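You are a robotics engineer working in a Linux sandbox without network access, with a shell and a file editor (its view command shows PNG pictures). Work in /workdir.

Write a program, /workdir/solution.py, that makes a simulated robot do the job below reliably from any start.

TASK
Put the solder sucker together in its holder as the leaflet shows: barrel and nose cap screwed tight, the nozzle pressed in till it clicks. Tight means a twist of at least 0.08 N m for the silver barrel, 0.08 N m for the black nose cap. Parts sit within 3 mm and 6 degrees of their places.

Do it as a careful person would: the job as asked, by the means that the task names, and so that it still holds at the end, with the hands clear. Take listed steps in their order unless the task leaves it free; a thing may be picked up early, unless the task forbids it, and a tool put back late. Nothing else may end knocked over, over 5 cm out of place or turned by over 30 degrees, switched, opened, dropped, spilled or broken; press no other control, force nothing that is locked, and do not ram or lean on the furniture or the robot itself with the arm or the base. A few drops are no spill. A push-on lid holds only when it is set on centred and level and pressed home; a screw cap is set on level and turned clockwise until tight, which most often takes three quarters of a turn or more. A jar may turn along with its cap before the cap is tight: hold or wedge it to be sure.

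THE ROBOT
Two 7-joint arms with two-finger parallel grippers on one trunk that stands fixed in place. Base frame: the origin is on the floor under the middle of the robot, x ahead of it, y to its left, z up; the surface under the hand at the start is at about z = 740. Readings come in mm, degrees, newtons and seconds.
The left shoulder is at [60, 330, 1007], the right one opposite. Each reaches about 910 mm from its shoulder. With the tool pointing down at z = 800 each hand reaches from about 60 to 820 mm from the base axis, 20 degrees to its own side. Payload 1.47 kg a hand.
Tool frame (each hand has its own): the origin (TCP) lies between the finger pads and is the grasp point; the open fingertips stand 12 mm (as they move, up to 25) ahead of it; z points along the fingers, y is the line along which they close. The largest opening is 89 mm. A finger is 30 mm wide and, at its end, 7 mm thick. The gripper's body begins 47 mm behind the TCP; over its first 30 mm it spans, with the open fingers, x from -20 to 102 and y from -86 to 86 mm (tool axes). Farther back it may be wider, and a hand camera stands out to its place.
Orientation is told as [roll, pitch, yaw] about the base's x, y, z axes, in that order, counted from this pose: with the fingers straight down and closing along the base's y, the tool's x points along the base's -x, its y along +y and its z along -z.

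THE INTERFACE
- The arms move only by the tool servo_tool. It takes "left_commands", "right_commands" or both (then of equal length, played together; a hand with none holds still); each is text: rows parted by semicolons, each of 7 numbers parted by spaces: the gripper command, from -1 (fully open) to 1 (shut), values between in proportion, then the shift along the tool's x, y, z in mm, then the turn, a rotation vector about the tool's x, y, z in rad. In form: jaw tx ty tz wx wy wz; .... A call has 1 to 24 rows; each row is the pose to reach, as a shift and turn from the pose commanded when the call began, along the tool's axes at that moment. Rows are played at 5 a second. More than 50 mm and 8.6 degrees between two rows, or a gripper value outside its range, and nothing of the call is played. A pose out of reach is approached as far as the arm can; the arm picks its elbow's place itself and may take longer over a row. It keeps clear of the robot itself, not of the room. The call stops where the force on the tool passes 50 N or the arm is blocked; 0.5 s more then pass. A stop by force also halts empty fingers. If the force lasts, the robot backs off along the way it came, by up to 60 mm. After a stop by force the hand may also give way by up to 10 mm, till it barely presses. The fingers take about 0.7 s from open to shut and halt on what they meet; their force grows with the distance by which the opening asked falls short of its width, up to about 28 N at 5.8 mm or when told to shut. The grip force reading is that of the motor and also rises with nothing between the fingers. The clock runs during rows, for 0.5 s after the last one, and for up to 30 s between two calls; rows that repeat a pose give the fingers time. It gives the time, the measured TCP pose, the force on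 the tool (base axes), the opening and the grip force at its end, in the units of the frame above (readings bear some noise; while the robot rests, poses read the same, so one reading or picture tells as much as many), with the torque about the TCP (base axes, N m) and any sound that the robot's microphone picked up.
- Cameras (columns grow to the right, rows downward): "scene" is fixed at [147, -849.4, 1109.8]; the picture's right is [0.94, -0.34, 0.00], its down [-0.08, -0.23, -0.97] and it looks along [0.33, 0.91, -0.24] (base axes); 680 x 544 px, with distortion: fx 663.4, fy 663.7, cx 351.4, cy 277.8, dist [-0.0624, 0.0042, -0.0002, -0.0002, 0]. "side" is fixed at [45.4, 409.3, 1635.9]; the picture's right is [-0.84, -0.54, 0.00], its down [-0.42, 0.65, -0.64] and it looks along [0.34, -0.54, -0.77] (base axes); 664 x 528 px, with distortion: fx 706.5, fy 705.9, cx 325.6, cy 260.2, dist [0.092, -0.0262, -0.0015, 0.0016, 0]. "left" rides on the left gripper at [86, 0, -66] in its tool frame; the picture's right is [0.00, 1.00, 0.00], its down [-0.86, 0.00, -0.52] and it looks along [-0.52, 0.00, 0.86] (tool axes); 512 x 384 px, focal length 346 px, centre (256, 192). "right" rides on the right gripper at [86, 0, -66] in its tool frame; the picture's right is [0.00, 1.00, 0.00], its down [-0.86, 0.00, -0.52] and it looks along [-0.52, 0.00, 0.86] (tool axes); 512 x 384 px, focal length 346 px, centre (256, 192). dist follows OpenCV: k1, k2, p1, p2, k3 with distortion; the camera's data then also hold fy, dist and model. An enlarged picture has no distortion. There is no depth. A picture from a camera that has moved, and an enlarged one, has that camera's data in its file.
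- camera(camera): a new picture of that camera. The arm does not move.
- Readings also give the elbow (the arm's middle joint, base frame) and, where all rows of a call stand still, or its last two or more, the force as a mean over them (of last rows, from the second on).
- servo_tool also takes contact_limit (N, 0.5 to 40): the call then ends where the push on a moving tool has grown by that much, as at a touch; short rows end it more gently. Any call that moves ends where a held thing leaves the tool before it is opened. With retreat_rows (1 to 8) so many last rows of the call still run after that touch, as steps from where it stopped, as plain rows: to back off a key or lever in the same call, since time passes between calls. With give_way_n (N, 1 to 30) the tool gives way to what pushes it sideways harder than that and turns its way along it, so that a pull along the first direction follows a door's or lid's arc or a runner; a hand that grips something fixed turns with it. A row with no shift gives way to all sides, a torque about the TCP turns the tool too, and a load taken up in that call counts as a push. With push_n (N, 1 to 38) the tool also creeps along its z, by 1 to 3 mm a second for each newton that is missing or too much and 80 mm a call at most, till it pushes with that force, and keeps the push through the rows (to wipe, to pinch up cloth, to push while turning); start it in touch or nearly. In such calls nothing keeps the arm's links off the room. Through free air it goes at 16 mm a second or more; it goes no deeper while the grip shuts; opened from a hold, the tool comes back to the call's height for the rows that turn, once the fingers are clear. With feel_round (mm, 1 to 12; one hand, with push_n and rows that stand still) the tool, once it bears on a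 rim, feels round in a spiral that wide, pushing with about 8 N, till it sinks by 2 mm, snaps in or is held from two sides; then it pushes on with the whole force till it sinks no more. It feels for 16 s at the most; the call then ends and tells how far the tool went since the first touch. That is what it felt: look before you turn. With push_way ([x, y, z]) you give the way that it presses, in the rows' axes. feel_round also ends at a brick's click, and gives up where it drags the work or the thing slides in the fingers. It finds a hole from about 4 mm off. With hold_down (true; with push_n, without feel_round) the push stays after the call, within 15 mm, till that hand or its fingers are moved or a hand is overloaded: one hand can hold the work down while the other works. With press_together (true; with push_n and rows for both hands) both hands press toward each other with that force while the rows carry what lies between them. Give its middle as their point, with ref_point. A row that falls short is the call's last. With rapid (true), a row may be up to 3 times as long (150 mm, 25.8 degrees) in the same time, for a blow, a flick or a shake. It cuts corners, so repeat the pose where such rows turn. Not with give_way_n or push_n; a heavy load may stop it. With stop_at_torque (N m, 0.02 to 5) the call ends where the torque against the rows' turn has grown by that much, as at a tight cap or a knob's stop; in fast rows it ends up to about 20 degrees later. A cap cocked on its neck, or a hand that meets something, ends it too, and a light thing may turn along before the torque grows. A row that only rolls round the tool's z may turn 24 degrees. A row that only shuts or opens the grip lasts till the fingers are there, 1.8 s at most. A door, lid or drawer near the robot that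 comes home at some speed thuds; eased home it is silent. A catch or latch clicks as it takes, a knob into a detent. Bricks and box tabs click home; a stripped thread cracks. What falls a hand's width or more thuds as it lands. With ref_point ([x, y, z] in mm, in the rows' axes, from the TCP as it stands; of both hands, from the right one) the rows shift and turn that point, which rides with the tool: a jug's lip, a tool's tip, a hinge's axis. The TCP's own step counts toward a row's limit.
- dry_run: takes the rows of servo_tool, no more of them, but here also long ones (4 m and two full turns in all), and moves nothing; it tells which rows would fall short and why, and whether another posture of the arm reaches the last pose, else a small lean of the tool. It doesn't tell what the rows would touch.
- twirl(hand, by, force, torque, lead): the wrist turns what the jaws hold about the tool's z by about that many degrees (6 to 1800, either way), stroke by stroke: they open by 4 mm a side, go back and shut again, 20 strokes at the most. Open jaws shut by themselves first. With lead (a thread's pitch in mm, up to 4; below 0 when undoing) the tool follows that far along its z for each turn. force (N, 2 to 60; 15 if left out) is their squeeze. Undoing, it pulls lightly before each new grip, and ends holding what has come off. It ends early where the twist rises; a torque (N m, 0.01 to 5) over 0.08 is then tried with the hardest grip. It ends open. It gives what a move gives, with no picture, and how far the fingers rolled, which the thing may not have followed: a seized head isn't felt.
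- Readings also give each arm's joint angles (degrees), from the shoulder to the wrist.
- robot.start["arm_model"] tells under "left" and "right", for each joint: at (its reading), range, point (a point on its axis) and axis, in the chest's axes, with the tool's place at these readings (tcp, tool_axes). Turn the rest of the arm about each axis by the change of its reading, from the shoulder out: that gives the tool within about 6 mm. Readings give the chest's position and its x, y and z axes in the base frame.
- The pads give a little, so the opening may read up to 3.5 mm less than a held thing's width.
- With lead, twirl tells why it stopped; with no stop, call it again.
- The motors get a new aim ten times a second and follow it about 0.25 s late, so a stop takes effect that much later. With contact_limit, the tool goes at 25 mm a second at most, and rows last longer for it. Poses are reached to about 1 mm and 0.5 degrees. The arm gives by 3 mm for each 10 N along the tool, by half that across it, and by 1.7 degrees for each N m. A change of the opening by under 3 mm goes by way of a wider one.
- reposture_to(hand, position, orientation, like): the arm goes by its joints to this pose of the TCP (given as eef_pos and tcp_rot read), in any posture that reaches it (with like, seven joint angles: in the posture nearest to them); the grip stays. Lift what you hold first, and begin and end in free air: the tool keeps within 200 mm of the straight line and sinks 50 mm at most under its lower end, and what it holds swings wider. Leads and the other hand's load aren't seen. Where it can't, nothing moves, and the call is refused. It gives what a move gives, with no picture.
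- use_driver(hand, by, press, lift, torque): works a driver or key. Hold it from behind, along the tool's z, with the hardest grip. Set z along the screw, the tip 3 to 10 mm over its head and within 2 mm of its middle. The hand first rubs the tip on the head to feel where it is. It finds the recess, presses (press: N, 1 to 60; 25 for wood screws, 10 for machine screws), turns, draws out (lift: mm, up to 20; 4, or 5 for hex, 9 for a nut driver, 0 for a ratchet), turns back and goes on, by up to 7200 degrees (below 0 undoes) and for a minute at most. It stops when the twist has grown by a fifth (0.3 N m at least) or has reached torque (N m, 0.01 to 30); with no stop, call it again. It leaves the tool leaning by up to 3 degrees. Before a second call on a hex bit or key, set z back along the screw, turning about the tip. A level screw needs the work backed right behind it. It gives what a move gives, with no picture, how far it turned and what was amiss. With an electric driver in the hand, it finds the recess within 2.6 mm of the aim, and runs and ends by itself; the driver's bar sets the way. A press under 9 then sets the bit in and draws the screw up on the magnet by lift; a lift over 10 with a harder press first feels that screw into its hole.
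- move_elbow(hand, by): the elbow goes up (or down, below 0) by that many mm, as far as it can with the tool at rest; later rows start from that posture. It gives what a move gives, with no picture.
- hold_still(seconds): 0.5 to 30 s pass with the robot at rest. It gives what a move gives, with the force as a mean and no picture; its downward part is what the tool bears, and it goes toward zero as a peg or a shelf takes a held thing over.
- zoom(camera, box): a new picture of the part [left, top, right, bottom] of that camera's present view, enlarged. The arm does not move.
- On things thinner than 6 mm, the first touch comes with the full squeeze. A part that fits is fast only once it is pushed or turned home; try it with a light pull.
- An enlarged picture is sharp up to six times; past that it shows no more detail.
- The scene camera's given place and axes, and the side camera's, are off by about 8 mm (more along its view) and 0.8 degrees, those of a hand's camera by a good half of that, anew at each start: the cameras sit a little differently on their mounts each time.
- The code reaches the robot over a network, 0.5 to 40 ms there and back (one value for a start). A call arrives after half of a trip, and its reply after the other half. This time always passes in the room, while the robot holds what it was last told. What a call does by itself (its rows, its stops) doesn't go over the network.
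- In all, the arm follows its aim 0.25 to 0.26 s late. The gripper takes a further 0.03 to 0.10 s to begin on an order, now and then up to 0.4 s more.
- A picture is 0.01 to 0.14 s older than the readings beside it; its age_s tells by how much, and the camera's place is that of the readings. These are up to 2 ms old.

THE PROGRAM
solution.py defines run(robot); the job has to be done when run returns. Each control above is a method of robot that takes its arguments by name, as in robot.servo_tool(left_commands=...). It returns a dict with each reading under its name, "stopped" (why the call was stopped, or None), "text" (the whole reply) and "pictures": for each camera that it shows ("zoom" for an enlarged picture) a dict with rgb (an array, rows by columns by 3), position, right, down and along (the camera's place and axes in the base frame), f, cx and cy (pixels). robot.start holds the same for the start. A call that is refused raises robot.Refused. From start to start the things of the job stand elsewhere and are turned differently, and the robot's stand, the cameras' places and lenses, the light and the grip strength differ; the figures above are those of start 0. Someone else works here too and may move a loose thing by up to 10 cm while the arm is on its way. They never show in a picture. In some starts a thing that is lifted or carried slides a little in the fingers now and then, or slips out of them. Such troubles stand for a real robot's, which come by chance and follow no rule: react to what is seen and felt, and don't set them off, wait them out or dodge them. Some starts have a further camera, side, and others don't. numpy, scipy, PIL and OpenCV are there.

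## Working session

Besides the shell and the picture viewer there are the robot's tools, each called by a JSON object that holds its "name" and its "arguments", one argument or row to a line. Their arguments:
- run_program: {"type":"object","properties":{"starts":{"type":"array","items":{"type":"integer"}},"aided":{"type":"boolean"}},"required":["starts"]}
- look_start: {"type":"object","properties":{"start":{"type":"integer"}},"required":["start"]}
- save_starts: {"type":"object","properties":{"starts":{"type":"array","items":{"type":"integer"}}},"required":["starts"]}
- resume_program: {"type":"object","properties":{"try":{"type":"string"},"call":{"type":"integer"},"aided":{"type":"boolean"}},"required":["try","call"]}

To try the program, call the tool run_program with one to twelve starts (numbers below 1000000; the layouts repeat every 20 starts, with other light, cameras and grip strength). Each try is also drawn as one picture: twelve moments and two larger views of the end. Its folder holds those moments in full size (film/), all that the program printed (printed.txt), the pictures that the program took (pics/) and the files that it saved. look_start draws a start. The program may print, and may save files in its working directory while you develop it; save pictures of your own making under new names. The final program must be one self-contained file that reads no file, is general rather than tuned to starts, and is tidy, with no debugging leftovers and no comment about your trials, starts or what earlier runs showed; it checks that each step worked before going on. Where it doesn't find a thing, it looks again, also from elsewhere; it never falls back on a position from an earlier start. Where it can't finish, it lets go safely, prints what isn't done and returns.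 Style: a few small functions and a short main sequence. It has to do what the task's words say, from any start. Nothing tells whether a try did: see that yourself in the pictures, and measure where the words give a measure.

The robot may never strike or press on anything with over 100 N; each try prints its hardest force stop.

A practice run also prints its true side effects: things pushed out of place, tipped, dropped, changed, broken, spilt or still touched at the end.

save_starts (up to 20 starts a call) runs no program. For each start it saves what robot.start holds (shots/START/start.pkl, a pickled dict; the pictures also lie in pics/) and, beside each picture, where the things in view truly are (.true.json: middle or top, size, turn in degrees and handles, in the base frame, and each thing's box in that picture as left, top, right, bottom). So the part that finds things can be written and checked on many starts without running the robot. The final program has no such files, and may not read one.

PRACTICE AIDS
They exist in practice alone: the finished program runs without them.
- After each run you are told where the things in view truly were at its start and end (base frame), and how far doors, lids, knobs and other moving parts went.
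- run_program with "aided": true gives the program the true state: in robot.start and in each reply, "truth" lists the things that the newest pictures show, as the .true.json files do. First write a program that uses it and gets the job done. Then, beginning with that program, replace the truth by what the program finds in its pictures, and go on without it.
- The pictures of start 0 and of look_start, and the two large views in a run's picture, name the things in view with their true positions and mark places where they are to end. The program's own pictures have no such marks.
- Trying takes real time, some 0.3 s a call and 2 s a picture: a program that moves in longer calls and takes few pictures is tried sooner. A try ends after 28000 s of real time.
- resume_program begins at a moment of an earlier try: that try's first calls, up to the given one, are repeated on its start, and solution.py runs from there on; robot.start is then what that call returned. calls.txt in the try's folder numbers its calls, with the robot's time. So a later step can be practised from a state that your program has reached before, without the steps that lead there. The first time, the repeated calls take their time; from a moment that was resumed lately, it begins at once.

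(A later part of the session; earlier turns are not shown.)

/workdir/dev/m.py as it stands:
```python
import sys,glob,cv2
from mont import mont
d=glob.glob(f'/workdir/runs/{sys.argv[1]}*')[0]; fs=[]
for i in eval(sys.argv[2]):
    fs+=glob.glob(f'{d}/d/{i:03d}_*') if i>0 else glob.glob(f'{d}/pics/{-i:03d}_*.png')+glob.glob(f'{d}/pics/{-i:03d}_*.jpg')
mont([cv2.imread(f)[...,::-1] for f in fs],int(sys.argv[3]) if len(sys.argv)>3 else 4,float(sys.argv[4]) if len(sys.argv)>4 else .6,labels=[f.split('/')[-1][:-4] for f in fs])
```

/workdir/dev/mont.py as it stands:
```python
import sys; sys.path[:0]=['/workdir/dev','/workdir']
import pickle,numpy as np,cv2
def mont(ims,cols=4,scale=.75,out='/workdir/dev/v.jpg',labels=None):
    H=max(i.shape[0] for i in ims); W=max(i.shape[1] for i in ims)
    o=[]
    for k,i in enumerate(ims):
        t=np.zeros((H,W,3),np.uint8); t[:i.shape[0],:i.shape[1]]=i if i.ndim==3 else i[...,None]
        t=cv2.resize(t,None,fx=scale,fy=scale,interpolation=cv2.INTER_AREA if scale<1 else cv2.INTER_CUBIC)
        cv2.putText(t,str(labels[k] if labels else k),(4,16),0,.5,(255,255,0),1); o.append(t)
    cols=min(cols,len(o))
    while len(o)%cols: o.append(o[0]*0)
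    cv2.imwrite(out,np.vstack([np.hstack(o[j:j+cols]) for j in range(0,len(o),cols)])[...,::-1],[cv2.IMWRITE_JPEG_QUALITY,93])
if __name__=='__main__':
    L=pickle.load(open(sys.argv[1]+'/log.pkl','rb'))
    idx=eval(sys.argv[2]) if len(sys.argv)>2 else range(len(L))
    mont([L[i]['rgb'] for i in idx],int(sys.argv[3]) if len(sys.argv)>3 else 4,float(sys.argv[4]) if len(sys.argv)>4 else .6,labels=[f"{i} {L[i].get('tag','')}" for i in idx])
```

```bash
cd /workdir; for s in 0 11; do grep -v "search\|calib\|File\|\^\^" runs/014_start$s/o.txt | cut -c1-260; done;  grep -v "search\|calib\|File\|\^\^" runs/014_start5/o.txt | sed 's/  */ /g' | cut -c1-900; cd dev; python m.py 014_start0 "range(4,8)" 4 .7; cp v.jpg v2.jpg;  python - <<'E'
import cv2,glob
from mont import mont
fs=sorted(glob.glob('/workdir/runs/014_start0/d/00[4-7]*'))+sorted(glob.glob('/workdir/runs/014_start11/d/00[4-7]*'))
mont([cv2.imread(f)[...,::-1] for f in fs],4,.75)
E
```

```text
  fit holder 0.40 foot [ 434.91 -100.24  739.33] axis [0. 0.] yaw -0.0 | moved [-0.59  0.26 -0.67] top [-0.59  0.26 -0.67] pics [1, 2, 3]
  fit handle 0.42 foot [378.35  -0.95 744.11] axis [-0.15  0.1 ] yaw -168.5 | moved [ 0.01 -0.57 -0.89] top [ 0.19 -0.79 -0.89] pics [4, 5]
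  fit handle 0.27 foot [ 429.55 -100.41  793.97] axis [1.81 0.49] yaw 0.1 | moved [-3.29 -0.37  0.25] top [-0.55  0.43  0.21] pics [6, 7]
[-0.7  0. ] 7.5 [0. 0. 0.]; [-0.4 -0.1] 4.2 [-0.2 -0.1 -0.4]; [ 0.6 -0.5] 3.3 [-0.3 -0.2 -0.3]; [-0.3 -0.1] 0.6 [-0.2  0.2 -0.4]; [-0.5 -0.1] -0.2 [-0.  -0.2  0.4]; [0.1 0.3] -0.2 [-1.3 -1.9  5.1]; [0.2 0.4] -0.2 [-1.1 -2.8  7.1]; [-0.3 -1.1] 0.3 [ 0.5  0.1 -0
[-0.3  1. ] 7.4 [0. 0. 0.]; [-0.7 -0.2] 4.6 [-0.1  0.4 -0.4]; [ 0.1 -0.8] 2.4 [ 0.1  0.1 -0.4]; [0.5 0.2] 3.4 [-0.   0.3  0.1]; [-0.1 -0.6] 1.4 [-0.2 -0.  -0.5]; [1.8 0.1] 1.2 [-0.7 -1.1  3.7]; [0.7 0. ] 1.1 [ 0.5 -0.2  2.6]; [0.2 0.3] 1.1 [ 0.8 -0.4  2.7]; [0
[-0.1 -0.9] 8.5 [0. 0. 0.]; [0.1 0.1] 5.3 [-0.1 -0.1 -0.3]; [ 1.1 -0. ] 2.3 [-0.2  0.1  0. ]; [ 0.1 -0.1] 2.0 [-0.3  0.1  0.1]; [ 0.2 -0.1] 1.5 [-0.1 -0.5  1.9]; [0.3 0.1] 1.4 [-0.7 -0.7  5.2]; [0.4 0.1] 1.4 [ 0.4 -0.7  6.5]; [-0.5 -0.2] 1.4 [ 1.1 -0.2  2.8]; 
    try: (main or sol.run)(Spy(robot))
    held = insert(bench, hand, name, held)
    raise Trouble(f'the {name} does not go in')
sol.Trouble: the handle does not go in

real 278 calls 332
  fit holder 0.39 foot [ 434.82 -200.1   740.19] axis [0. 0.] yaw -0.9 | moved [-0.68  0.9   0.19] top [-0.68  0.9   0.19] pics [1, 2, 3]
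  fit handle 0.44 foot [403.34 -83.58 744.52] axis [-0.14  0.41] yaw 110.7 | moved [ 0.58  0.53 -0.48] top [ 1.25  0.57 -0.48] pics [4, 5]
Traceback (most recent call last):
sol.Trouble: the fingers closed to 24.1 mm on the handle

real 102 calls 97
 fit holder 0.39 foot [ 534.74 -100.17 739.69] axis [0. 0.] yaw -0.8 | moved [ 0.24 -1.17 -0.31] top [ 0.24 -1.17 -0.31] pics [1, 2, 3]
 fit handle 0.43 foot [514.27 28.95 744.74] axis [-0.13 0.19] yaw -14.9 | moved [ 0.63 0.64 -0.26] top [ 0.36 0.87 -0.26] pics [4, 5]
 fit handle 0.37 foot [ 534.39 -100.53 794.85] axis [-0.39 0.06] yaw -0.4 | moved [ 0.44 -0.24 1.32] top [-0.21 0.24 1.31] pics [6, 7]
[ 0.6 -0.3] 7.9 [0. 0. 0.]; [-0.3 0.9] 4.2 [ 0.1 -0.1 -0.6]; [0.1 0. ] 2.0 [-0.1 -0.1 -0.4]; [-0.1 -0.4] 1.0 [ 0.1 0.2 -0.3]; [ 0.9 -0.3] -1.0 [0.2 0.4 0.4]; [0.3 0.4] -1.1 [ 1.8 -0.3 2.2]; [-0.3 0.3] -4.4 [ 0.9 0.1 -0.3]; [-0.3 -0. ] -5.8 [-0.5 0.6 -0.3]; [-0.4 0. ] -8.8 [-0.3 0.4 0.4]; [-0.4 -0.1] -12.8 [-0.3 0.3 0. ]; [0. 0.2] -17.1 [-0.9 0.1 -0.3]; [0.1 0.2] -20.7 [-0.7 -0.2 0.3]; [0.3 0.4] -24.7 [-0.2 -0. -0.4]; [ 0.1 -0.1] -28.7 [1.1 1.5 0. ]; [ 0. -0.1] -30.6 [-1.5 0.3 5.4]; [ 0.1 -0.2] -30.7 [-2.9 -1.4 10.5]; fit handle 0.40 foot [535.42 -99.9 747.86] axis [-0.18 -0.1 ] yaw -2.0 | moved [0.67 0.28 0.47] top [0.4 0.13 0.47] pics [8, 9]
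 fit piston 0.02 foot [418.83 158.41 745.07] axis [2.38 0.52] yaw -0.0 | moved [-4.67 -3.59 0.07] top [-1.51 -2.89 -0. ] pics [10, 11]
 fit piston 0.43 foot [540.2 116.91 744.51] axis [-1.97 -1.5 ] yaw -0.0 | moved [ 1.2 1.41 -0.49] top [-1.41 -0.58 -0.56] pics [12, 13]
 fit piston 0.47 foot [534.82 -98.61 849.61] axis [ 0.19 -0.57] yaw 0.2 | moved [0.01 0.67 0.46] top [0.22 0.2 0.46] pics [14, 15]
 fit stack 0.38 foot [ 535.36 -100. 747.63] axis [-0.25 0.04] yaw -1.7 | moved [0.62 0.18 0.24] top [0.23 0.23 0.24] pics [16, 17]
[-1.2 0.3] 7.6 [0. 0. 0.]; [ 0.7 -0.3] 4.0 [ 0.1 -0.2 -0.3]; [0.1 0.5] 1.8 [ 0.1 0.1 -0.6]; [0.2 0.4] 0.7 [-0.2 0. -0.1]; [-0.3 0.2] -0.9 [-0.3 -0.1 -0.6]; [ 0.2 -0.6] -2.2 [-0. -0.2 -0.2]; [-0.3 0.1] -4.1 [-0. 0.1 -0.1]; [-0.2 0.4] -6.5 [ 0.2 0.1 -0.4]; [ 0.4 -0.4] -9.8 [-0.2 -0.1 0.2]; [-0.8 -0.2] -14.1 [ 0.2 0. -0.6]; [0. 0.4] -17.8 [ 0.2 0.2 -0.3]; [0.5 0.2] -21.8 [ 0.6 -0.1 -0.4]; [ 0. -0.3] -25.8 [-0. -0. -0.5]; [-0. -0.2] -29.6 [ 0.1 -0.1 -0.4]; [ 0.2 -0.1] -33.9 [ 0.2 -0.2 -0.3]; [-0.2 -0. ] -37.9 [ 0.4 -0.2 -0.5]; [0. 0.1] -42.2 [-0. -0.1 -0.3]; [-0.2 0.1] -45.9 [-0.1 -0.2 -0.5]; [-0.2 0.5] -50.6 [ 0. -0.1 -0.7]; [ 0.2 -0.2] -54.0 [ 0. 0.1 -0.3]; [-0. 0.1] -57.8 [ 0. 0. -0.4]; [0.2 0.5] -59.2 [-0.2 0.3 2.4]; [0.5 0.4] -59.3 [-0.5 0.1 4.8]; [1.2 0.3] -59.3 [-1.4 -0.3 8.6]; fit piston 0.39 foot [539.31 -99.66 775.66] axis [-3.13 0.01] yaw -1.7 | moved [4.06 0.44 0.02] top [ 0.24 0
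 fit barrel 0.45 foot [680.51 63.35 738.98] axis [0. 0.] yaw 0.0 | moved [ 0.51 0.35 -1.02] top [ 0.51 0.35 -1.02] pics [20, 21]
 fit barrel 0.46 foot [534.53 -99.2 865.86] axis [-0.55 -0.24] yaw 0.1 | moved [-0.21 0.42 0.87] top [-0.81 0.24 0.87] pics [22, 23]
 fit stack 0.41 foot [534.72 -99.83 747.92] axis [ 0.49 -0.02] yaw -1.0 | moved [-0.64 0.15 0.29] top [0.7 0.08 0.28] pics [24, 25]
[0.2 0.8] 7.4 [0. 0. 0.]; [-0.4 0.2] 4.3 [-0.3 0. 0. ]; [-0.7 0.2] 2.1 [-0. 0.1 -0.3]; [ 0.9 -0.2] 2.1 [-0.4 -0. -0.2]; [0.3 0.7] 2.0 [ 0. 0.1 -0.2]; [ 0.1 -0.2] 0.6 [-0.1 -0.2 -0.1]; [ 0. -0.3] -1.5 [ 0. 0.2 -0.1]; [ 0.1 -0.3] -2.5 [ 0. 0.3 -0.5]; [-0.5 0.1] -4.4 [-0. -0.1 -0.2]; [0.5 0.8] -6.7 [ 0.1 -0.1 0.2]; [-0.5 -0. ] -9.8 [-0.1 0. -0. ]; [ 0.1 -0.8] -14.0 [-0.1 0.2 0. ]; [ 0.3 -0.3] -18.3 [-0.1 0.3 -0.3]; [0.4 0.1] -20.3 [-0.6 0.1 2.8]; [ 0.9 -0.6] -20.4 [-0.9 0.6 8.1]; #237 t409.2 twirl left n1 {'by': 1260, 'force': 20, 'torque': 0.15, 'lead': 1} -> [536.0, -100.4, 903.6] [0.8, 0.8, 39.0] F[-0.3, 0.4, -0.3] T[0.02, 0.01, -0.01] gap 29.4 0.1 fingers rolled: 1078.0 strokes: 8 stopped: the twist at the wrist rose to the torque asked for
 fit barrel 0.50 foot [534.92 -99.87 827.61] axis [-0.18 -0.31] yaw 0.2 | moved [-0.48 -0.02 -0.31] top [-1.35 -0.42 -0.32] pics [26, 27]
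 fit spring 0.39 foot [560.99 -63.75 740.19] axis [0. 0.] yaw 0.0 | moved [-0.51 -0.75 0.19] top [-0.51 -0.75 0.19] pics [28, 29]
 fit spring 0.38 foot [ 537.13 -100.03 917.03] axis [ 0.2 -0.06] yaw 105.2 | moved [-0.44 -0.53 0.2 ] top [-0.59 -0.41 0.2 ] pics [30, 31]
 fit stack 0.48 foot [535.47 -99.51 747.8 ] axis [-0.25 -0.05] yaw 0.3 | moved [ 0.74 0.34 -0.12] top [-1.26 0.21 -0.13] pics [32, 33]
[-0.8 -0.2] 8.1 [0. 0. 0.]; [0.3 0.1] 4.2 [ 0.1 0.1 -0.1]; [-0.2 -0.2] 2.0 [-0.1 0.1 0.1]; [ 0. -0.1] 0.5 [ 0.3 0. -0.3]; [-0.3 -0.1] -1.3 [ 0.1 -0. -0.3]; [0.1 0.1] -3.2 [-0.4 -0.3 0.2]; [0.4 0.4] -4.4 [ 0.3 -0.1 0.1]; [0.6 0.8] -6.9 [-0.3 0.1 0.2]; [-0.4 -0.1] -9.8 [-0.4 -0. -0. ]; [ 0.3 -0.3] -14.2 [0.2 0. 0.1]; [-0. -0.6] -18.7 [ 0.2 0.3 -0.2]; [-0.2 0.3] -22.5 [-0.2 0. -0.1]; [0. 0.2] -26.5 [-0.1 0. -0.3]; [0. 0.1] -30.6 [-0. -0. -0.5]; [0.3 0.1] -32.7 [0. 0.2 0.7]; fit spring 0.00 foot [535.01 -99.6 851.79] axis [-0.25 -0.05] yaw 0.3 | moved [ 0. -0. -0.] top [ 0. -0. -0.] pics [34, 35]
 fit filter 0.46 foot [421.9 163.17 765.5 ] axis [0. 0.] yaw 0.0 | moved [-0.1 1.17 -0.5 ] top [-0.1 1.17 -0.5 ] pics [36, 37]
 fit filter 0.32 foot [534.68 -99.47 917.74] axis [0.53 0.31] yaw -0.3 | moved [0.63 0.11 0.73] top [0.77 0.15 0.73] pics [38, 39]
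 fit stack 0.44 foot [535.58 -99.76 748.16] axis [-0.16 -0.03] yaw 0.8 | moved [ 0.11 -0.25 0.36] top [ 0.37 -0.21 0.36] pics [40, 41]
[0.1 0.5] 7.7 [0. 0. 0.]; [-0.1 0.5] 4.2 [ 0. -0.3 -0.4]; [ 0.3 -0.4] 2.4 [ 0. -0. 0.]; [-0.3 0.5] 1.3 [-0.2 -0.2 0.1]; [-0.1 0.5] 1.3 [ 0.3 0.2 -0.1]; [ 0.1 -0.6] -1.0 [-0.1 -0.4 -0.3]; [ 0.4 -0.4] -1.6 [-0.1 0.3 -0. ]; [-0.3 0.3] -3.7 [-0.1 -0.1 0. ]; fit filter 0.00 foot [535.19 -99.85 892.16] axis [-0.16 -0.03] yaw 0.8 | moved [-0. -0. 0.] top [-0. 0. 0.] pics [42, 43]
 fit cap 0.47 foot [538.34 70.01 766.33] axis [0. 0.] yaw 0.0 | moved [-0.66 -0.49 0.33] top [-0.66 -0.49 0.33] pics [44, 45]
 fit cap 0.36 foot [ 535.11 -100.39 917.45] axis [ 1.36 -0.8 ] yaw 0.0 | moved [ 0.07 -0. -0.68] top [ 0.45 -0.22 -0.69] pics [46, 47]
 fit stack 0.47 foot [ 535.32 -100.08 748.05] axis [-0.24 0.07] yaw 0.6 | moved [-0.27 -0.31 -0.11] top [-0.48 -0.02 -0.11] pics [48, 49]
[-0.4 0.3] 8.2 [0. 0. 0.]; [ 0.3 -0.4] 3.7 [ 0. -0. -0.1]; [ 0.3 -0.5] 1.8 [ 0.1 0. -0.1]; [-0.3 0.3] 1.5 [-0.3 0.2 0.2]; [-0.5 0.3] 0.6 [-0.1 -0.3 0. ]; [-0.5 0.5] -1.7 [ 0.1 0.1 -0.2]; [ 0.4 -0.4] -2.5 [ 0. -0.2 -0.2]; [-0.3 0.4] -5.1 [-0.2 0.3 -0.5]; [0.7 0.4] -5.3 [-0.9 1.4 3.1]; [1. 0.3] -5.3 [-0.4 0.9 6.3]; #374 t670.2 twirl right n1 {'by': 1260, 'force': 20, 'torque': 0.15, 'lead': 1} -> [533.9, -97.8, 927.4] [0.8, 0.6, -142.6] F[0.7, 0.4, -0.5] T[-0.01, -0.03, -0.02] gap 38.0 0.0 fingers rolled: 1091.0 strokes: 8 stopped: the twist at the wrist rose to the torque asked for
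 fit cap 0.38 foot [535.45 -99.92 895.18] axis [-1.13 -0.93] yaw 1.5 | moved [ 0.74 -0.04 0.13] top [ 0.49 -0.31 0.13] pics [50, 51]
 fit nozzle 0.50 foot [404.36 59.03 760.11] axis [0.11 0.06] yaw -0.0 | moved [0.36 0.53 0.11] top [0.42 0.56 0.11] pics [52, 53]
 fit nozzle 0.28 foot [534.49 -99.09 925.39] axis [ 0.07 -0.42] yaw -0.5 | moved [ 0.15 0.64 -0.22] top [ 0.27 0.36 -0.22] pics [54, 55]
 fit stack 0.48 foot [535.23 -99.79 748.1 ] axis [ 0.17 -0.13] yaw -0.2 | moved [-0.09 0.29 0.05] top [ 1.07 -0.29 0.04] pics [56, 57]
[0.6 0.6] 6.9 [0. 0. 0.]; [0.1 0.2] 4.1 [-0. 0.2 0.1]; [0. 0.2] 1.7 [ 0.1 -0.2 0. ]; [-0.3 0.3] 0.6 [0.1 0.1 0.3]; [-0.3 0.2] 0.1 [-0.3 -0. 1.6]; [ 0.6 -0.8] -0.7 [-0.2 0.2 2.5]; [0.9 0.1] -1.4 [-0.2 0.3 4.7]; [0.6 0.8] -1.8 [-0.2 0.1 6.1]; [-1.1 -0.3] -1.7 [-0.1 0.2 1.1]; [0.2 0.3] -1.7 [0.3 0.2 2.9]; [ 0.4 -0.1] -1.8 [-0.3 0.1 5.1]; [ 0.8 -0.1] -1.8 [-0.2 0.5 6.5]; [-1.2 -0.3] -1.9 [0.1 0.3 2.5]; [-0.8 -0.1] -2.0 [-0.3 -0.3 4.3]; [0.3 0.6] -1.9 [-0.3 -0.2 6.7]; [-0.5 -0. ] -1.8 [-0.1 -0.1 0.7]; [0.6 0.6] -2.0 [-0.1 0. 2.1]; [1.1 0.4] -1.8 [-0.4 -0.1 5.4]; [1.1 0.3] -2.8 [-0.3 0.2 7.1]; >> dbg press [ 537. -100.1 943.1] [-0.16 0.28 8.05]
>> dbg press [ 537. -100.6 942.6] [-0.25 -0.13 9.32]
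>> dbg press [ 537.7 -100.3 942.7] [-0.38 0.37 9.6 ]
#430 t745.9 servo_tool right n3 {} -> [537.4, -100.1, 940.2] [0.2, -0.6, -0.3] F[0.1, 0.2, 8.0] T[-0.02, -0.02, 0.02] gap 12.2 28.1 heard: snap
>> dbg press [ 537.4 -100.1 940.2] [-0.09 -0.15 9.26]
>> dbg press [ 537.3 -100.4 939.8] [ 0. -0.1 9.21]
>> dbg press [ 537.6 -100.5 939.7] [-0.32 0.13 11.05]
>> dbg press [537.6 -99.7 939.7] [-0.71 -0.13 12.46]
>> dbg press [538.2 -99.6 939.9] [-0.63 -0.09 14.47]
>> dbg press [538.5 -99.4 939.8] [-0.76 -0.42 16.98]
>> dbg press [538.5 -99.4 939.8] [-0.55 -0.33 17.41]
>> dbg press [538.8 -99.1 939.3] [-0.27 -0.21 19.88]
>> dbg press [539.7 -99.2 939.1] [-0.75 -0.1 21.56]
>> dbg press [539.7 -99.2 939.1] [-0.71 -0.06 21.57]
>> dbg press [540. -99.3 938.6] [-0.46 -0.55 23.77]
>> dbg press [540.3 -99.5 938.5] [-0.46 -0.13 24.57]
>> dbg press [540.7 -99.5 938.4] [-0.93 -0.49 25.71]
>> dbg press [540.5 -98.9 936.5] [-0.71 -0.19 26.63]
>> dbg press [541.3 -99. 936.5] [-1.73 -0.47 28. ]
>> dbg press [541.1 -98.8 936.5] [-1.56 -0.6 29.58]
>> dbg press [541.5 -99.1 936.4] [-1.67 -0.57 30.87]
Traceback (most recent call last):
sol.Trouble: the nozzle does not click

real 478 calls 447
```

View /workdir/dev/v.jpg

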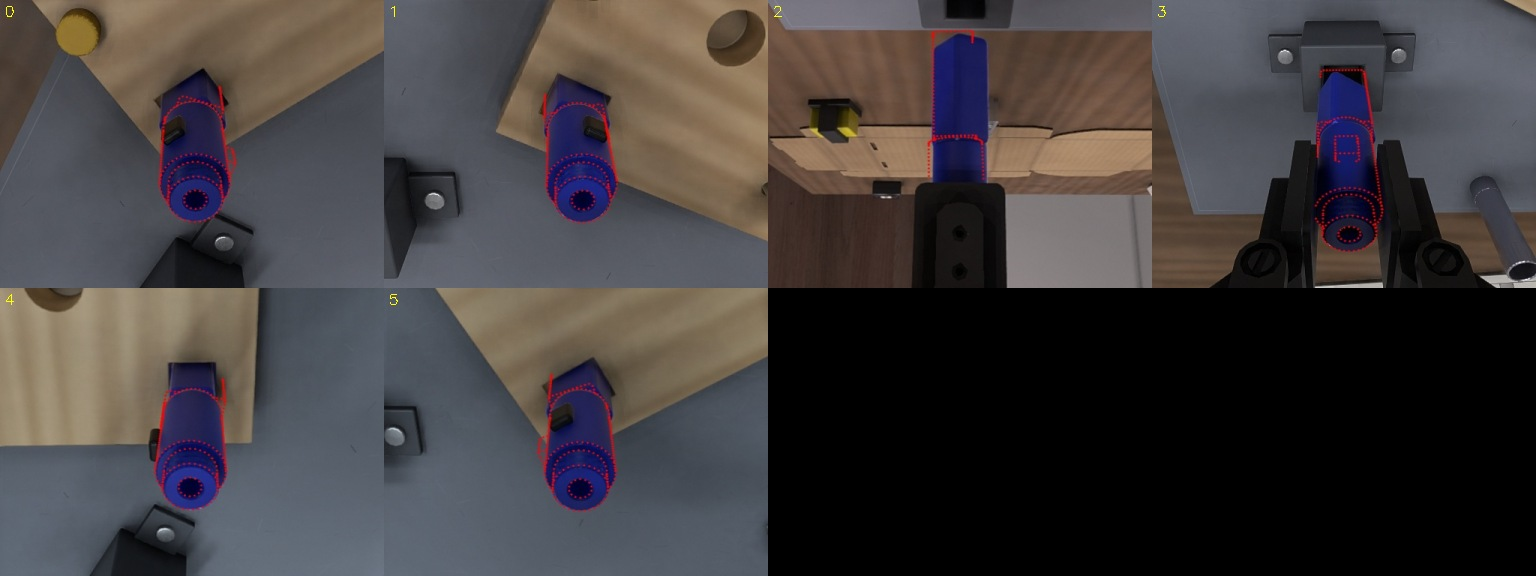

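```bash
cd /workdir; ls; ls dev runs; wc -l dev/sol.py
```

```text
dev
pics
runs
shots
solution.py
start0
dev:
__pycache__
ba1.py
ba2.py
chk.py
core.py
hold.py
hooks.py
ik.py
ik2.py
ik3.py
lib.py
m.py
mont.py
prof.py
prof2.py
scene_a.jpg
scene_b.jpg
sol.py
t1.py
t2.py
t3.py
t4.py
t5.py
t6.py
t7.py
truth.py
v.jpg
v.png
v2.jpg
v2.png
vis.py
wrap.py

runs:
002_start7
003_start9
004_start4
005_start4
006_start20
006_start21
006_start25
006_start29
006_start30
006_start31
006_start32
006_start35
006_start36
006_start37
006_start38
006_start39
007_start36
008_start11
009_start0
010_start4
011_start4
012_start4
013_start4
014_start0
014_start11
014_start5
014_start8
734 dev/sol.py
```

```bash
cd /workdir; sed -n 1,400p dev/sol.py
```

```text
"""Puts the solder sucker together in its holder.

Things are found by fitting their outlines to the hand cameras' pictures. One hand carries each part;
the other looks on from the side, so that part and opening are measured together before they are joined.
Lengths are in mm; a pose is a 4 x 4 matrix; a part's origin is the middle of its foot, with z up its axis.
"""
from collections import namedtuple

import cv2
import numpy as np
from scipy.optimize import least_squares
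from scipy.spatial.transform import Rotation

UP = np.array([0., 0., 1.])
TABLE, BLOCK = 740., 766.
AREA = (200, 740, -300, 300)
TOOL_DOWN = np.diag([-1., 1., -1.])
TIP = 26.
CAM_AT, CAM_DIP = np.array([86., 0., -66.]), 58.88
_C, _S = np.cos(np.radians(CAM_DIP)), np.sin(np.radians(CAM_DIP))
CAM_AXES = np.array([[0, 1, 0], [-_S, 0, -_C], [-_C, 0, _S]])
RANDOM = np.random.default_rng(0)

# An upright prism with rounded corners: also a cylinder (hx = hy = 0), a cone (r_top) or a mere rim (z0 = z1).
Solid = namedtuple('Solid', 'z0 z1 r hx hy x y r_top', defaults=(0, 0, 0, 0, None))
# rests: heights at which its foot may stand. cue: the channel in which it stands out, by how much, from and to which
# height. width, depth: what the fingers take hold of. seat: its foot's height in the finished sucker.
Kind = namedtuple('Kind', 'solids height rests cue width depth seat', defaults=(None,) * 5)
HOLDER = Kind([Solid(0, 40, 1, 18.2, 20.5), Solid(0, 3.5, .5, 11.2, 43), Solid(40, 40, .5, 8.7, 11),
               Solid(5, 5, 4.4, y=34.2), Solid(5, 5, 4.4, y=-34.2)], 40, [TABLE])
PARTS = {
    'handle': Kind([Solid(0, 42.5, 1.5, 6.5, 8.9), Solid(43, 79.6, 10.4), Solid(79.6, 87.7, 7.8), Solid(87.7, 87.7, 3.2),
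                    Solid(57.6, 66.6, .5, 1.2, 3.3, -11)], 88, [TABLE + 5], ('yellow', -.4, 45, 85), 21, 27, 0),
    'piston': Kind([Solid(1, 60, 2.5), Solid(60, 75.3, 7.5), Solid(68, 68, 7.6)],
                   76, [TABLE + 5], ('yellow', .25, 60, 76), 15.2, 13, 28),
    'barrel': Kind([Solid(0, 75, 9.65), Solid(75, 75, 8.3)], 75, [TABLE, BLOCK], None, 19, 26, 80),
    'spring': Kind([Solid(.5, 39.3, 6.5)], 40, [TABLE, BLOCK], ('wiry', .4, 0, 40), 13.7, 12, 104),
    'filter': Kind([Solid(.2, 9.8, 7.35)], 10, [BLOCK, TABLE], ('yellow', .25, 0, 10), 14.9, 5.5, 144),
    'cap': Kind([Solid(0, 16, 12.35), Solid(16, 16, 3.2)], 16, [BLOCK, TABLE], ('light', -.4, 0, 16), 24.3, 11, 147),
    'nozzle': Kind([Solid(0, 6, 2.8), Solid(6, 14.6, 6), Solid(14.6, 17.6, 6, r_top=3.1), Solid(17.6, 27.8, 3.1, r_top=2),
                    Solid(27.8, 27.8, 1)], 28, [BLOCK - 6], ('light', .2, 15, 22), 12, 19, 157),
}


class Trouble(Exception):
    """A step did not work."""


# ---------------------------------------------------------------- geometry

def spin(vec):
    return Rotation.from_rotvec(vec).as_matrix()


def turn_of(rot):
    return Rotation.from_matrix(rot).as_rotvec()


def frame(pos=(0, 0, 0), rot=np.eye(3)):
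    pose = np.eye(4)
    pose[:3, :3], pose[:3, 3] = rot, pos
    return pose


def carry(pose, points):
    return points @ pose[:3, :3].T + pose[:3, 3]


def raised(pose, by):
    return frame(UP * by) @ pose


def attitude(yaw, pitch=0., roll=0.):
    return Rotation.from_euler('xyz', [roll, pitch, yaw], degrees=True).as_matrix() @ TOOL_DOWN


def tipped(way, to):
    """The least rotation that takes one direction to another."""
    axis = np.cross(way, to)
    return spin(axis / (np.linalg.norm(axis) + 1e-12) * np.arctan2(np.linalg.norm(axis), way @ to))


def yaw_of(pose):
    return np.degrees(np.arctan2(pose[1, 0], pose[0, 0]))


def gripper(gap):
    """The gripper's solids in the tool's frame."""
    pair = [(-15, TIP, 14, 2.5, gap / 2 + 3.5), (-30, 17, 8, 3, gap / 2 + 10), (-50, -20, 18, 14, gap / 3 + 39)]
    return [Solid(z0, z1, 1, hx, hy, 0, y * side) for z0, z1, hx, hy, y in pair for side in (1, -1)] + [
        Solid(-80, -44, 10, 18, 42), Solid(-220, -80, 44), Solid(-120, -78, 1, 15, 15, -44),
        Solid(-100, -62, 1, 20, 24, 92), Solid(-140, -85, 1, 25, 8, 60)]


def gap_to(solids, pose, points):
    """How far the points lie outside the solids."""
    x, y, z = np.moveaxis((points - pose[:3, 3]) @ pose[:3, :3], -1, 0)
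    gap = np.full(x.shape, np.inf)
    for s in solids:
        if s.z1 > s.z0:
            r = s.r if s.r_top is None else np.interp(z, (s.z0, s.z1), (s.r, s.r_top))
            aside = np.hypot(np.maximum(abs(x - s.x) - s.hx, 0), np.maximum(abs(y - s.y) - s.hy, 0)) - r
            gap = np.minimum(gap, np.maximum(aside, np.maximum(s.z0 - z, z - s.z1)))
    return gap


def ring(solid, angles, z, r):
    c, s = np.cos(angles), np.sin(angles)
    return np.c_[solid.x + np.sign(c) * solid.hx + r * c, solid.y + np.sign(s) * solid.hy + r * s, np.full(len(c), z)]


def outline(solids, pose, eye, spacing, blockers=()):
    """Points on those edges of the solids that show from the eye, and the edges' directions, in their own frame."""
    x, y, _ = (eye - pose[:3, 3]) @ pose[:3, :3]
    angles = np.arctan2(y, x) + np.linspace(-np.pi / 2, 1.5 * np.pi, 73)
    points, ways = [], []
    for s in solids:
        low, high = ring(s, angles, s.z0, s.r), ring(s, angles, s.z1, s.r_top or s.r)
        for line in [high] if s.z0 == s.z1 else [high, low, np.array([low[0], high[0]]), np.array([low[36], high[36]])]:
            steps = np.diff(line, axis=0)
            run = np.r_[0, np.cumsum(np.linalg.norm(steps, axis=1))]
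            count = int(run[-1] / spacing) + 1
            at = (np.arange(count) + .5) * run[-1] / count
            k = np.searchsorted(run, at) - 1
            ways.append(steps[k] / np.diff(run)[k, None])
            points.append(line[k] + ways[-1] * (at - run[k])[:, None])
    points, ways = np.vstack(points), np.vstack(ways)
    world = carry(pose, points)
    sight = (eye - world) / np.linalg.norm(eye - world, axis=1, keepdims=True)
    rays = world[:, None] + sight[:, None] * np.r_[np.arange(.8, 6), np.arange(7, 30, 2), np.arange(30, 90, 5)][:, None]
    seen = gap_to(solids, pose, rays).min(1) > -.25
    for other, place in blockers:
        seen &= gap_to(other, place, rays).min(1) > .1
    return points[seen], ways[seen]


# ---------------------------------------------------------------- pictures

class View:
    """A hand camera's picture and where it was taken from."""

    def __init__(self, pic, hand):
        self.rgb, self.f, self.centre = pic['rgb'], pic['f'], np.array([pic['cx'], pic['cy']]) - .5
        self.tool = frame(hand.pos, np.array([pic['right'], pic['down'], pic['along']]).T @ CAM_AXES)
        self.hand, self.fields = hand.name, {}
        self.set_mount(hand.mount)

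    def set_mount(self, mount):
        self.pos = carry(self.tool, CAM_AT + mount[:3])
        lens = np.array([[self.f, 0, self.centre[0]], [0, self.f, self.centre[1]], [0, 0, 1]])
        lens = lens @ spin(mount[3:]) @ CAM_AXES @ self.tool[:3, :3].T
        self.matrix = np.c_[lens, -lens @ self.pos]

    def project(self, points):
        p = carry(self.matrix, points)
        return p[..., :2] / np.maximum(p[..., 2:], 1)

    def shows(self, pixels):
        return ((pixels > 2) & (pixels < np.array(self.rgb.shape[1::-1]) - 3)).all(-1)

    def channel(self, name, scale, way=None):
        """The picture's 'colour', how 'yellow' or 'light' it is, or how 'wiry': all round, or along a way (degrees)."""
        rgb = self.rgb.astype(np.float32)
        if name == 'colour':
            return np.sqrt(rgb + 4)
        if name == 'wiry':
            grey = cv2.GaussianBlur(np.sqrt(rgb.mean(2) + 4), (0, 0), max(.15 * scale, .6))
            v, u = np.mgrid[-20:21, -20:21] if scale < 8 else np.mgrid[-50:51, -50:51]
            span = np.hypot(u, v) < 1.8 * scale
            if way is not None:
                span = (np.hypot(u, v) < 2.1 * scale) & (abs(u * np.sin(np.radians(way)) - v * np.cos(np.radians(way))) < .7)
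            closed, opened = (cv2.morphologyEx(grey, op, np.uint8(span)) for op in (cv2.MORPH_CLOSE, cv2.MORPH_OPEN))
            return np.sqrt(np.maximum(closed - opened, 0) + .1)
        blue = np.log(rgb[..., 2] + 10)
        return blue if name == 'light' else np.log(rgb[..., 1] + 10) - blue

    def spots(self, name):
        """How much each spot of a part's size stands out from what is round it."""
        if name not in self.fields:
            scale = .9 * self.f / (self.pos[2] - TABLE)
            image = self.channel(name, scale)
            self.fields[name] = cv2.GaussianBlur(image, (0, 0), 2 * scale) - cv2.GaussianBlur(image, (0, 0), 14 * scale)
        return self.fields[name]

    def edges(self, name, scale, blur, way):
        """Each pixel's edge direction, as a doubled angle, scaled by how much that edge stands out."""
        blur = 1.3 ** max(round(np.log(blur * scale) / np.log(1.3)), 0)
        if (name, blur, way) not in self.fields:
            soft = cv2.GaussianBlur(self.channel(name, scale, way), (0, 0), blur)
            gx, gy = np.atleast_3d(cv2.Sobel(soft, -1, 1, 0), cv2.Sobel(soft, -1, 0, 1))
            xx, xy, yy = (gx * gx).sum(2), (gx * gy).sum(2), (gy * gy).sum(2)
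            power = xx + yy
            usual = .45 * power + 2 * cv2.GaussianBlur(power, (0, 0), 2.5 * blur) + 6 * np.median(power[::4, ::4])
            self.fields[name, blur, way] = np.dstack([yy - xx, -2 * xy]) / (usual[..., None] + 1e-6)
        return self.fields[name, blur, way]

    def match(self, kind, probes, pose, trials, blur):
        """The picture's summed agreement with the probes for each trial near the pose, and the probes' weight."""
        points, ways = probes
        if not len(points):
            return np.zeros(len(trials)), 0
        pixels = self.project(carry(pose, points))
        du, dv = (self.project(carry(pose, points + ways * .1)) - pixels).T
        scale = self.f / np.linalg.norm(pose[:3, 3] - self.pos)
        weight = np.minimum(np.hypot(du, dv) * 15 / scale, 1) * self.shows(pixels)
        angle = 2 * np.arctan2(dv, du)
        rows = (self.matrix @ trials).transpose(1, 0, 2).astype(np.float32)
        u, v, w = rows @ np.c_[points, np.ones(len(points))].T.astype(np.float32)
        name, way = 'colour', None
        if kind is PARTS['spring']:
            du, dv = np.diff(self.project(carry(pose, np.outer([0, 1], UP))), axis=0)[0]
            name, way = 'wiry', round(np.degrees(np.arctan2(dv, du)) / 5) * 5 if np.hypot(du, dv) > max(.65 * scale, 3) else None
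        field = self.edges(name, scale, blur, way)
        found = cv2.remap(field, u / w, v / w, cv2.INTER_LINEAR)
        wanted = (np.c_[np.cos(angle), np.sin(angle)] * weight[:, None]).astype(np.float32)
        return found.reshape(len(trials), -1) @ wanted.ravel(), weight.sum()


def refine(kind, pose, views, spread, blockers=(), pivot=0.):
    """How well (0 to about 0.5) the best pose near the given one fits the views, and that pose.

    spread: how far it may shift along (mm) and turn about (degrees) its own axes, at the pivot's height.
    """
    spread = np.r_[spread[:3], np.radians(spread[3:])]

    def poses(samples):
        moved = np.tile(np.eye(4), (len(samples), 1, 1))
        moved[:, :3, :3] = spin(samples[:, 3:] * spread[3:])
        moved[:, :3, 3] = samples[:, :3] * spread[:3] + (UP - moved[:, :3, 2]) * pivot
        return pose @ moved

    mean, cover = np.zeros(6), np.eye(6)
    for blur, count, rounds in ((.8, 3000, 2), (.45, 800, 4), (.2, 400, 6)):
        near = poses(mean[None])[0]
        probes = [outline(kind.solids, near, view.pos, 1., blockers) for view in views]
        for _ in range(rounds):
            samples = np.vstack([mean, RANDOM.multivariate_normal(mean, cover, count)])
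            trials = poses(samples)
            sums, weights = zip(*(view.match(kind, p, near, trials, blur) for view, p in zip(views, probes)))
            scores = sum(sums) / (sum(weights) + 20)
            best = samples[np.argsort(.002 * (samples ** 2).sum(1) - scores)[:30]]
            mean, cover = best[:10].mean(0), np.cov(best.T) * 1.3 + cover * .02
    return scores[0], poses(mean[None])[0]


def scan(kind, view, rest, xs, ys):
    """A view's vote for the thing being at each place of a grid, and whether it sees that place."""
    places = np.stack(np.meshgrid(xs, ys, [0.], indexing='ij'), -1)
    name, need, low, high = kind.cue or (None, 1, 0, kind.height)
    axis = view.project(places + carry(rest, np.outer(np.linspace(low, high, 5), UP))).astype(np.float32)
    seen = view.shows(axis).all(-1)
    cue, score = seen * 1., np.zeros(seen.shape)
    if name:
        along = [cv2.remap(view.spots(name), axis[:, :, k], None, cv2.INTER_LINEAR) for k in range(5)]
        cue *= np.clip(np.mean(along, 0) / need, 0, 1)
    for tile in (np.s_[i:i + 40, j:j + 40] for i in range(0, len(xs), 40) for j in range(0, len(ys), 40)):
        likely = cue[tile] > .25
        if likely.any():
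            shifts = places[tile][likely][:, 0]
            pose, trials = frame(shifts.mean(0)) @ rest, np.tile(rest, (len(shifts), 1, 1))
            trials[:, :3, 3] += shifts
            probes = outline(kind.solids, pose, view.pos, 3., [BLOCK_TOP] * bool(TABLE < rest[2, 3] < BLOCK))
            sums, weight = view.match(kind, probes, pose, trials, .7)
            score[tile][likely] = sums / (weight + 5)
    return score * cue, seen


BLOCK_TOP = ([Solid(0, BLOCK - 1, 5000)], frame())


def search(kind, views, rests, slack=3., count=3):
    """The likeliest poses, each with its score, of a thing that rests in one of the given ways anywhere."""
    xs, ys = np.arange(*AREA[:2], 1.5), np.arange(*AREA[2:], 1.5)
    found = []
    for rest in rests:
        total, voters = 0, .3
        for view in views:
            score, seen = scan(kind, view, rest, xs, ys)
            wide = cv2.dilate(score, np.ones((2 * int(slack / 1.5) + 1,) * 2))
            total, voters = total + np.sqrt(np.maximum(.9 * wide + .1 * score, 0)) * seen, voters + seen
        total = (total / voters) ** 2
        for _ in range(count):
            i, j = np.unravel_index(total.argmax(), total.shape)
            found.append((total[i, j], frame((xs[i], ys[j], 0)) @ rest))
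            total[np.hypot(xs[:, None] - xs[i], ys - ys[j]) < 15 + slack] = 0
    return sorted(found, key=lambda f: -f[0])[:count]


def bore_of_nozzle(view, near):
    """The pixel of the dark bore in the nozzle's white tip, or None."""
    grey = cv2.GaussianBlur(view.rgb.min(2).astype(np.float32), (0, 0), 1.2)
    tip = view.project(near + ring(Solid(0, 0, 0), np.arange(12) * np.pi / 6, 0, 1.5)) - view.project(near)
    rim = np.min([np.roll(grey, np.rint(-d[::-1]).astype(int), (0, 1)) for d in tip], 0)
    contrast = (rim - grey)[30:-30, 30:-30]
    if contrast.max() < 40:
        return None
    v, u = np.array(np.unravel_index(contrast.argmax(), contrast.shape)) + 30
    dark = grey[v - 30:v + 31, u - 30:u + 31] < (grey[v, u] + rim[v, u]) / 2
    labels = cv2.connectedComponents(dark.astype(np.uint8))[1]
    return np.argwhere(labels == labels[30, 30]).mean(0)[::-1] + [u - 30, v - 30]


# ---------------------------------------------------------------- hands

class Hand:
    def __init__(self, robot, name, state):
        self.robot, self.name, self.state = robot, name, state
        self.side = 1 if name == 'left' else -1
        self.mount, self.jaw, self.role = np.zeros(6), -1., None

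    def read(self, key):
        return np.array(self.state[f'{self.name}_{key}'], float)

    @property
    def pos(self):
        return self.read('eef_pos')

    @property
    def pose(self):
        return frame(self.pos, attitude(*self.read('tcp_rot')[::-1]))

    @property
    def body(self):
        return gripper(float(self.read('finger_gap'))), self.pose

    def reach(self, point):
        return np.hypot(point[0] - 60, point[1] - 330 * self.side)

    def least_yaw(self, point):
        """How far the wrist can turn inward over a point."""
        return -np.degrees(np.arctan2(330 - point[1] * self.side, point[0] - 60))

    def play(self, poses, **options):
        """One call through the poses; tells why it was stopped, if it was."""
        steps = np.linalg.inv(self.pose) @ np.array(poses)
        rows = '; '.join(' '.join(f'{v:.5f}' for v in (self.jaw, *s[:3, 3], *turn_of(s[:3, :3]))) for s in steps)
        self.state.update(self.robot.servo_tool(**{self.name + '_commands': rows}, **options))
        return self.state['stopped']

    def split(self, pose):
        """A pose's yaw, counted as this wrist winds, and its lean."""
        _, _, z, w = Rotation.from_matrix(pose[:3, :3] @ TOOL_DOWN).as_quat()
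        yaw = self.side * ((self.side * 2 * np.arctan2(z, w) + 1.2) % (2 * np.pi) - 1.2)
        return np.r_[yaw, turn_of(spin(-yaw * UP) @ pose[:3, :3] @ TOOL_DOWN)]

    def slide(self, goal, step=40., hold=2, **options):
        """Goes straight toward the goal; tells why it was stopped, if it was."""
        for _ in range(6):
            start, a, b = self.pos, self.split(self.pose), self.split(goal)
            count = int(max(np.linalg.norm(goal[:3, 3] - start) / step, np.linalg.norm(b - a) / .12)) + 1
            shares = np.minimum(np.arange(1, count + 1 + hold) / count, 1)[:24, None]
            path = [frame(p, spin(w[0] * UP) @ spin(w[1:]) @ TOOL_DOWN)
                    for p, w in zip(start + (goal[:3, 3] - start) * shares, a + (b - a) * shares)]
            stopped = self.play(path, **options)
            if stopped or count <= 24:
                return stopped

    def move(self, goal, **options):
        """Goes to the goal through free air."""
        stopped = self.slide(goal, **options)
        left = np.linalg.inv(self.pose) @ goal
        if stopped or np.linalg.norm(left[:3, 3]) > 8 or np.linalg.norm(turn_of(left[:3, :3])) > .05:
            raise Trouble(f'the {self.name} hand did not get to {goal[:3, 3].round()}: {stopped or "out of reach"}')

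    def nudge(self, shift):
        """A small step; gives the force on the tool after it."""
        stopped = self.play([frame(shift) @ self.pose] * 3)
        if stopped:
            raise Trouble(stopped)
        return self.read('mean force')

    def settle(self, goal, within=.6):
        """Brings the fingertips to where the goal has them."""
        for _ in range(4):
            miss = carry(goal, UP * TIP) - carry(self.pose, UP * TIP)
            if np.linalg.norm(miss) > within:
                self.nudge(miss * .8)

    def grip(self, gap):
        self.jaw = float(np.clip(1 - 2 * gap / 89, -1, 1))
        self.play([self.pose] * 4)
        return float(self.read('finger_gap'))

    def park(self, role):
        """Goes up to its own side, into the posture for 'work' or to 'watch'."""
        pos, yaw, pitch, like = {'work': ([430, 360, 1100], 45, 0, [-100, 35, 120, 113, -25, 92, -115]),
                                 'watch': ([430, 450, 1100], 270, -30, [58, 8, -48, 114, 51, 63, 76])}[role]
        goal = frame(np.array(pos) * [1, self.side, 1], attitude(yaw * self.side, pitch))
        if role == self.role and np.linalg.norm(goal - self.pose) < 5:
            return
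        if self.pos[2] < 1040:
            self.slide(raised(self.pose, 1060 - self.pos[2]))
        if self.role:
            self.slide(goal if role == self.role else frame(goal[:3, 3], self.pose[:3, :3]))
        if self.jaw > -1:
            self.grip(89)
        turn = [0, pitch, (yaw * self.side + 180) % 360 - 180]
        self.state.update(self.robot.reposture_to(hand=self.name, position=goal[:3, 3].tolist(), orientation=turn, like=like))
        self.role = role
```

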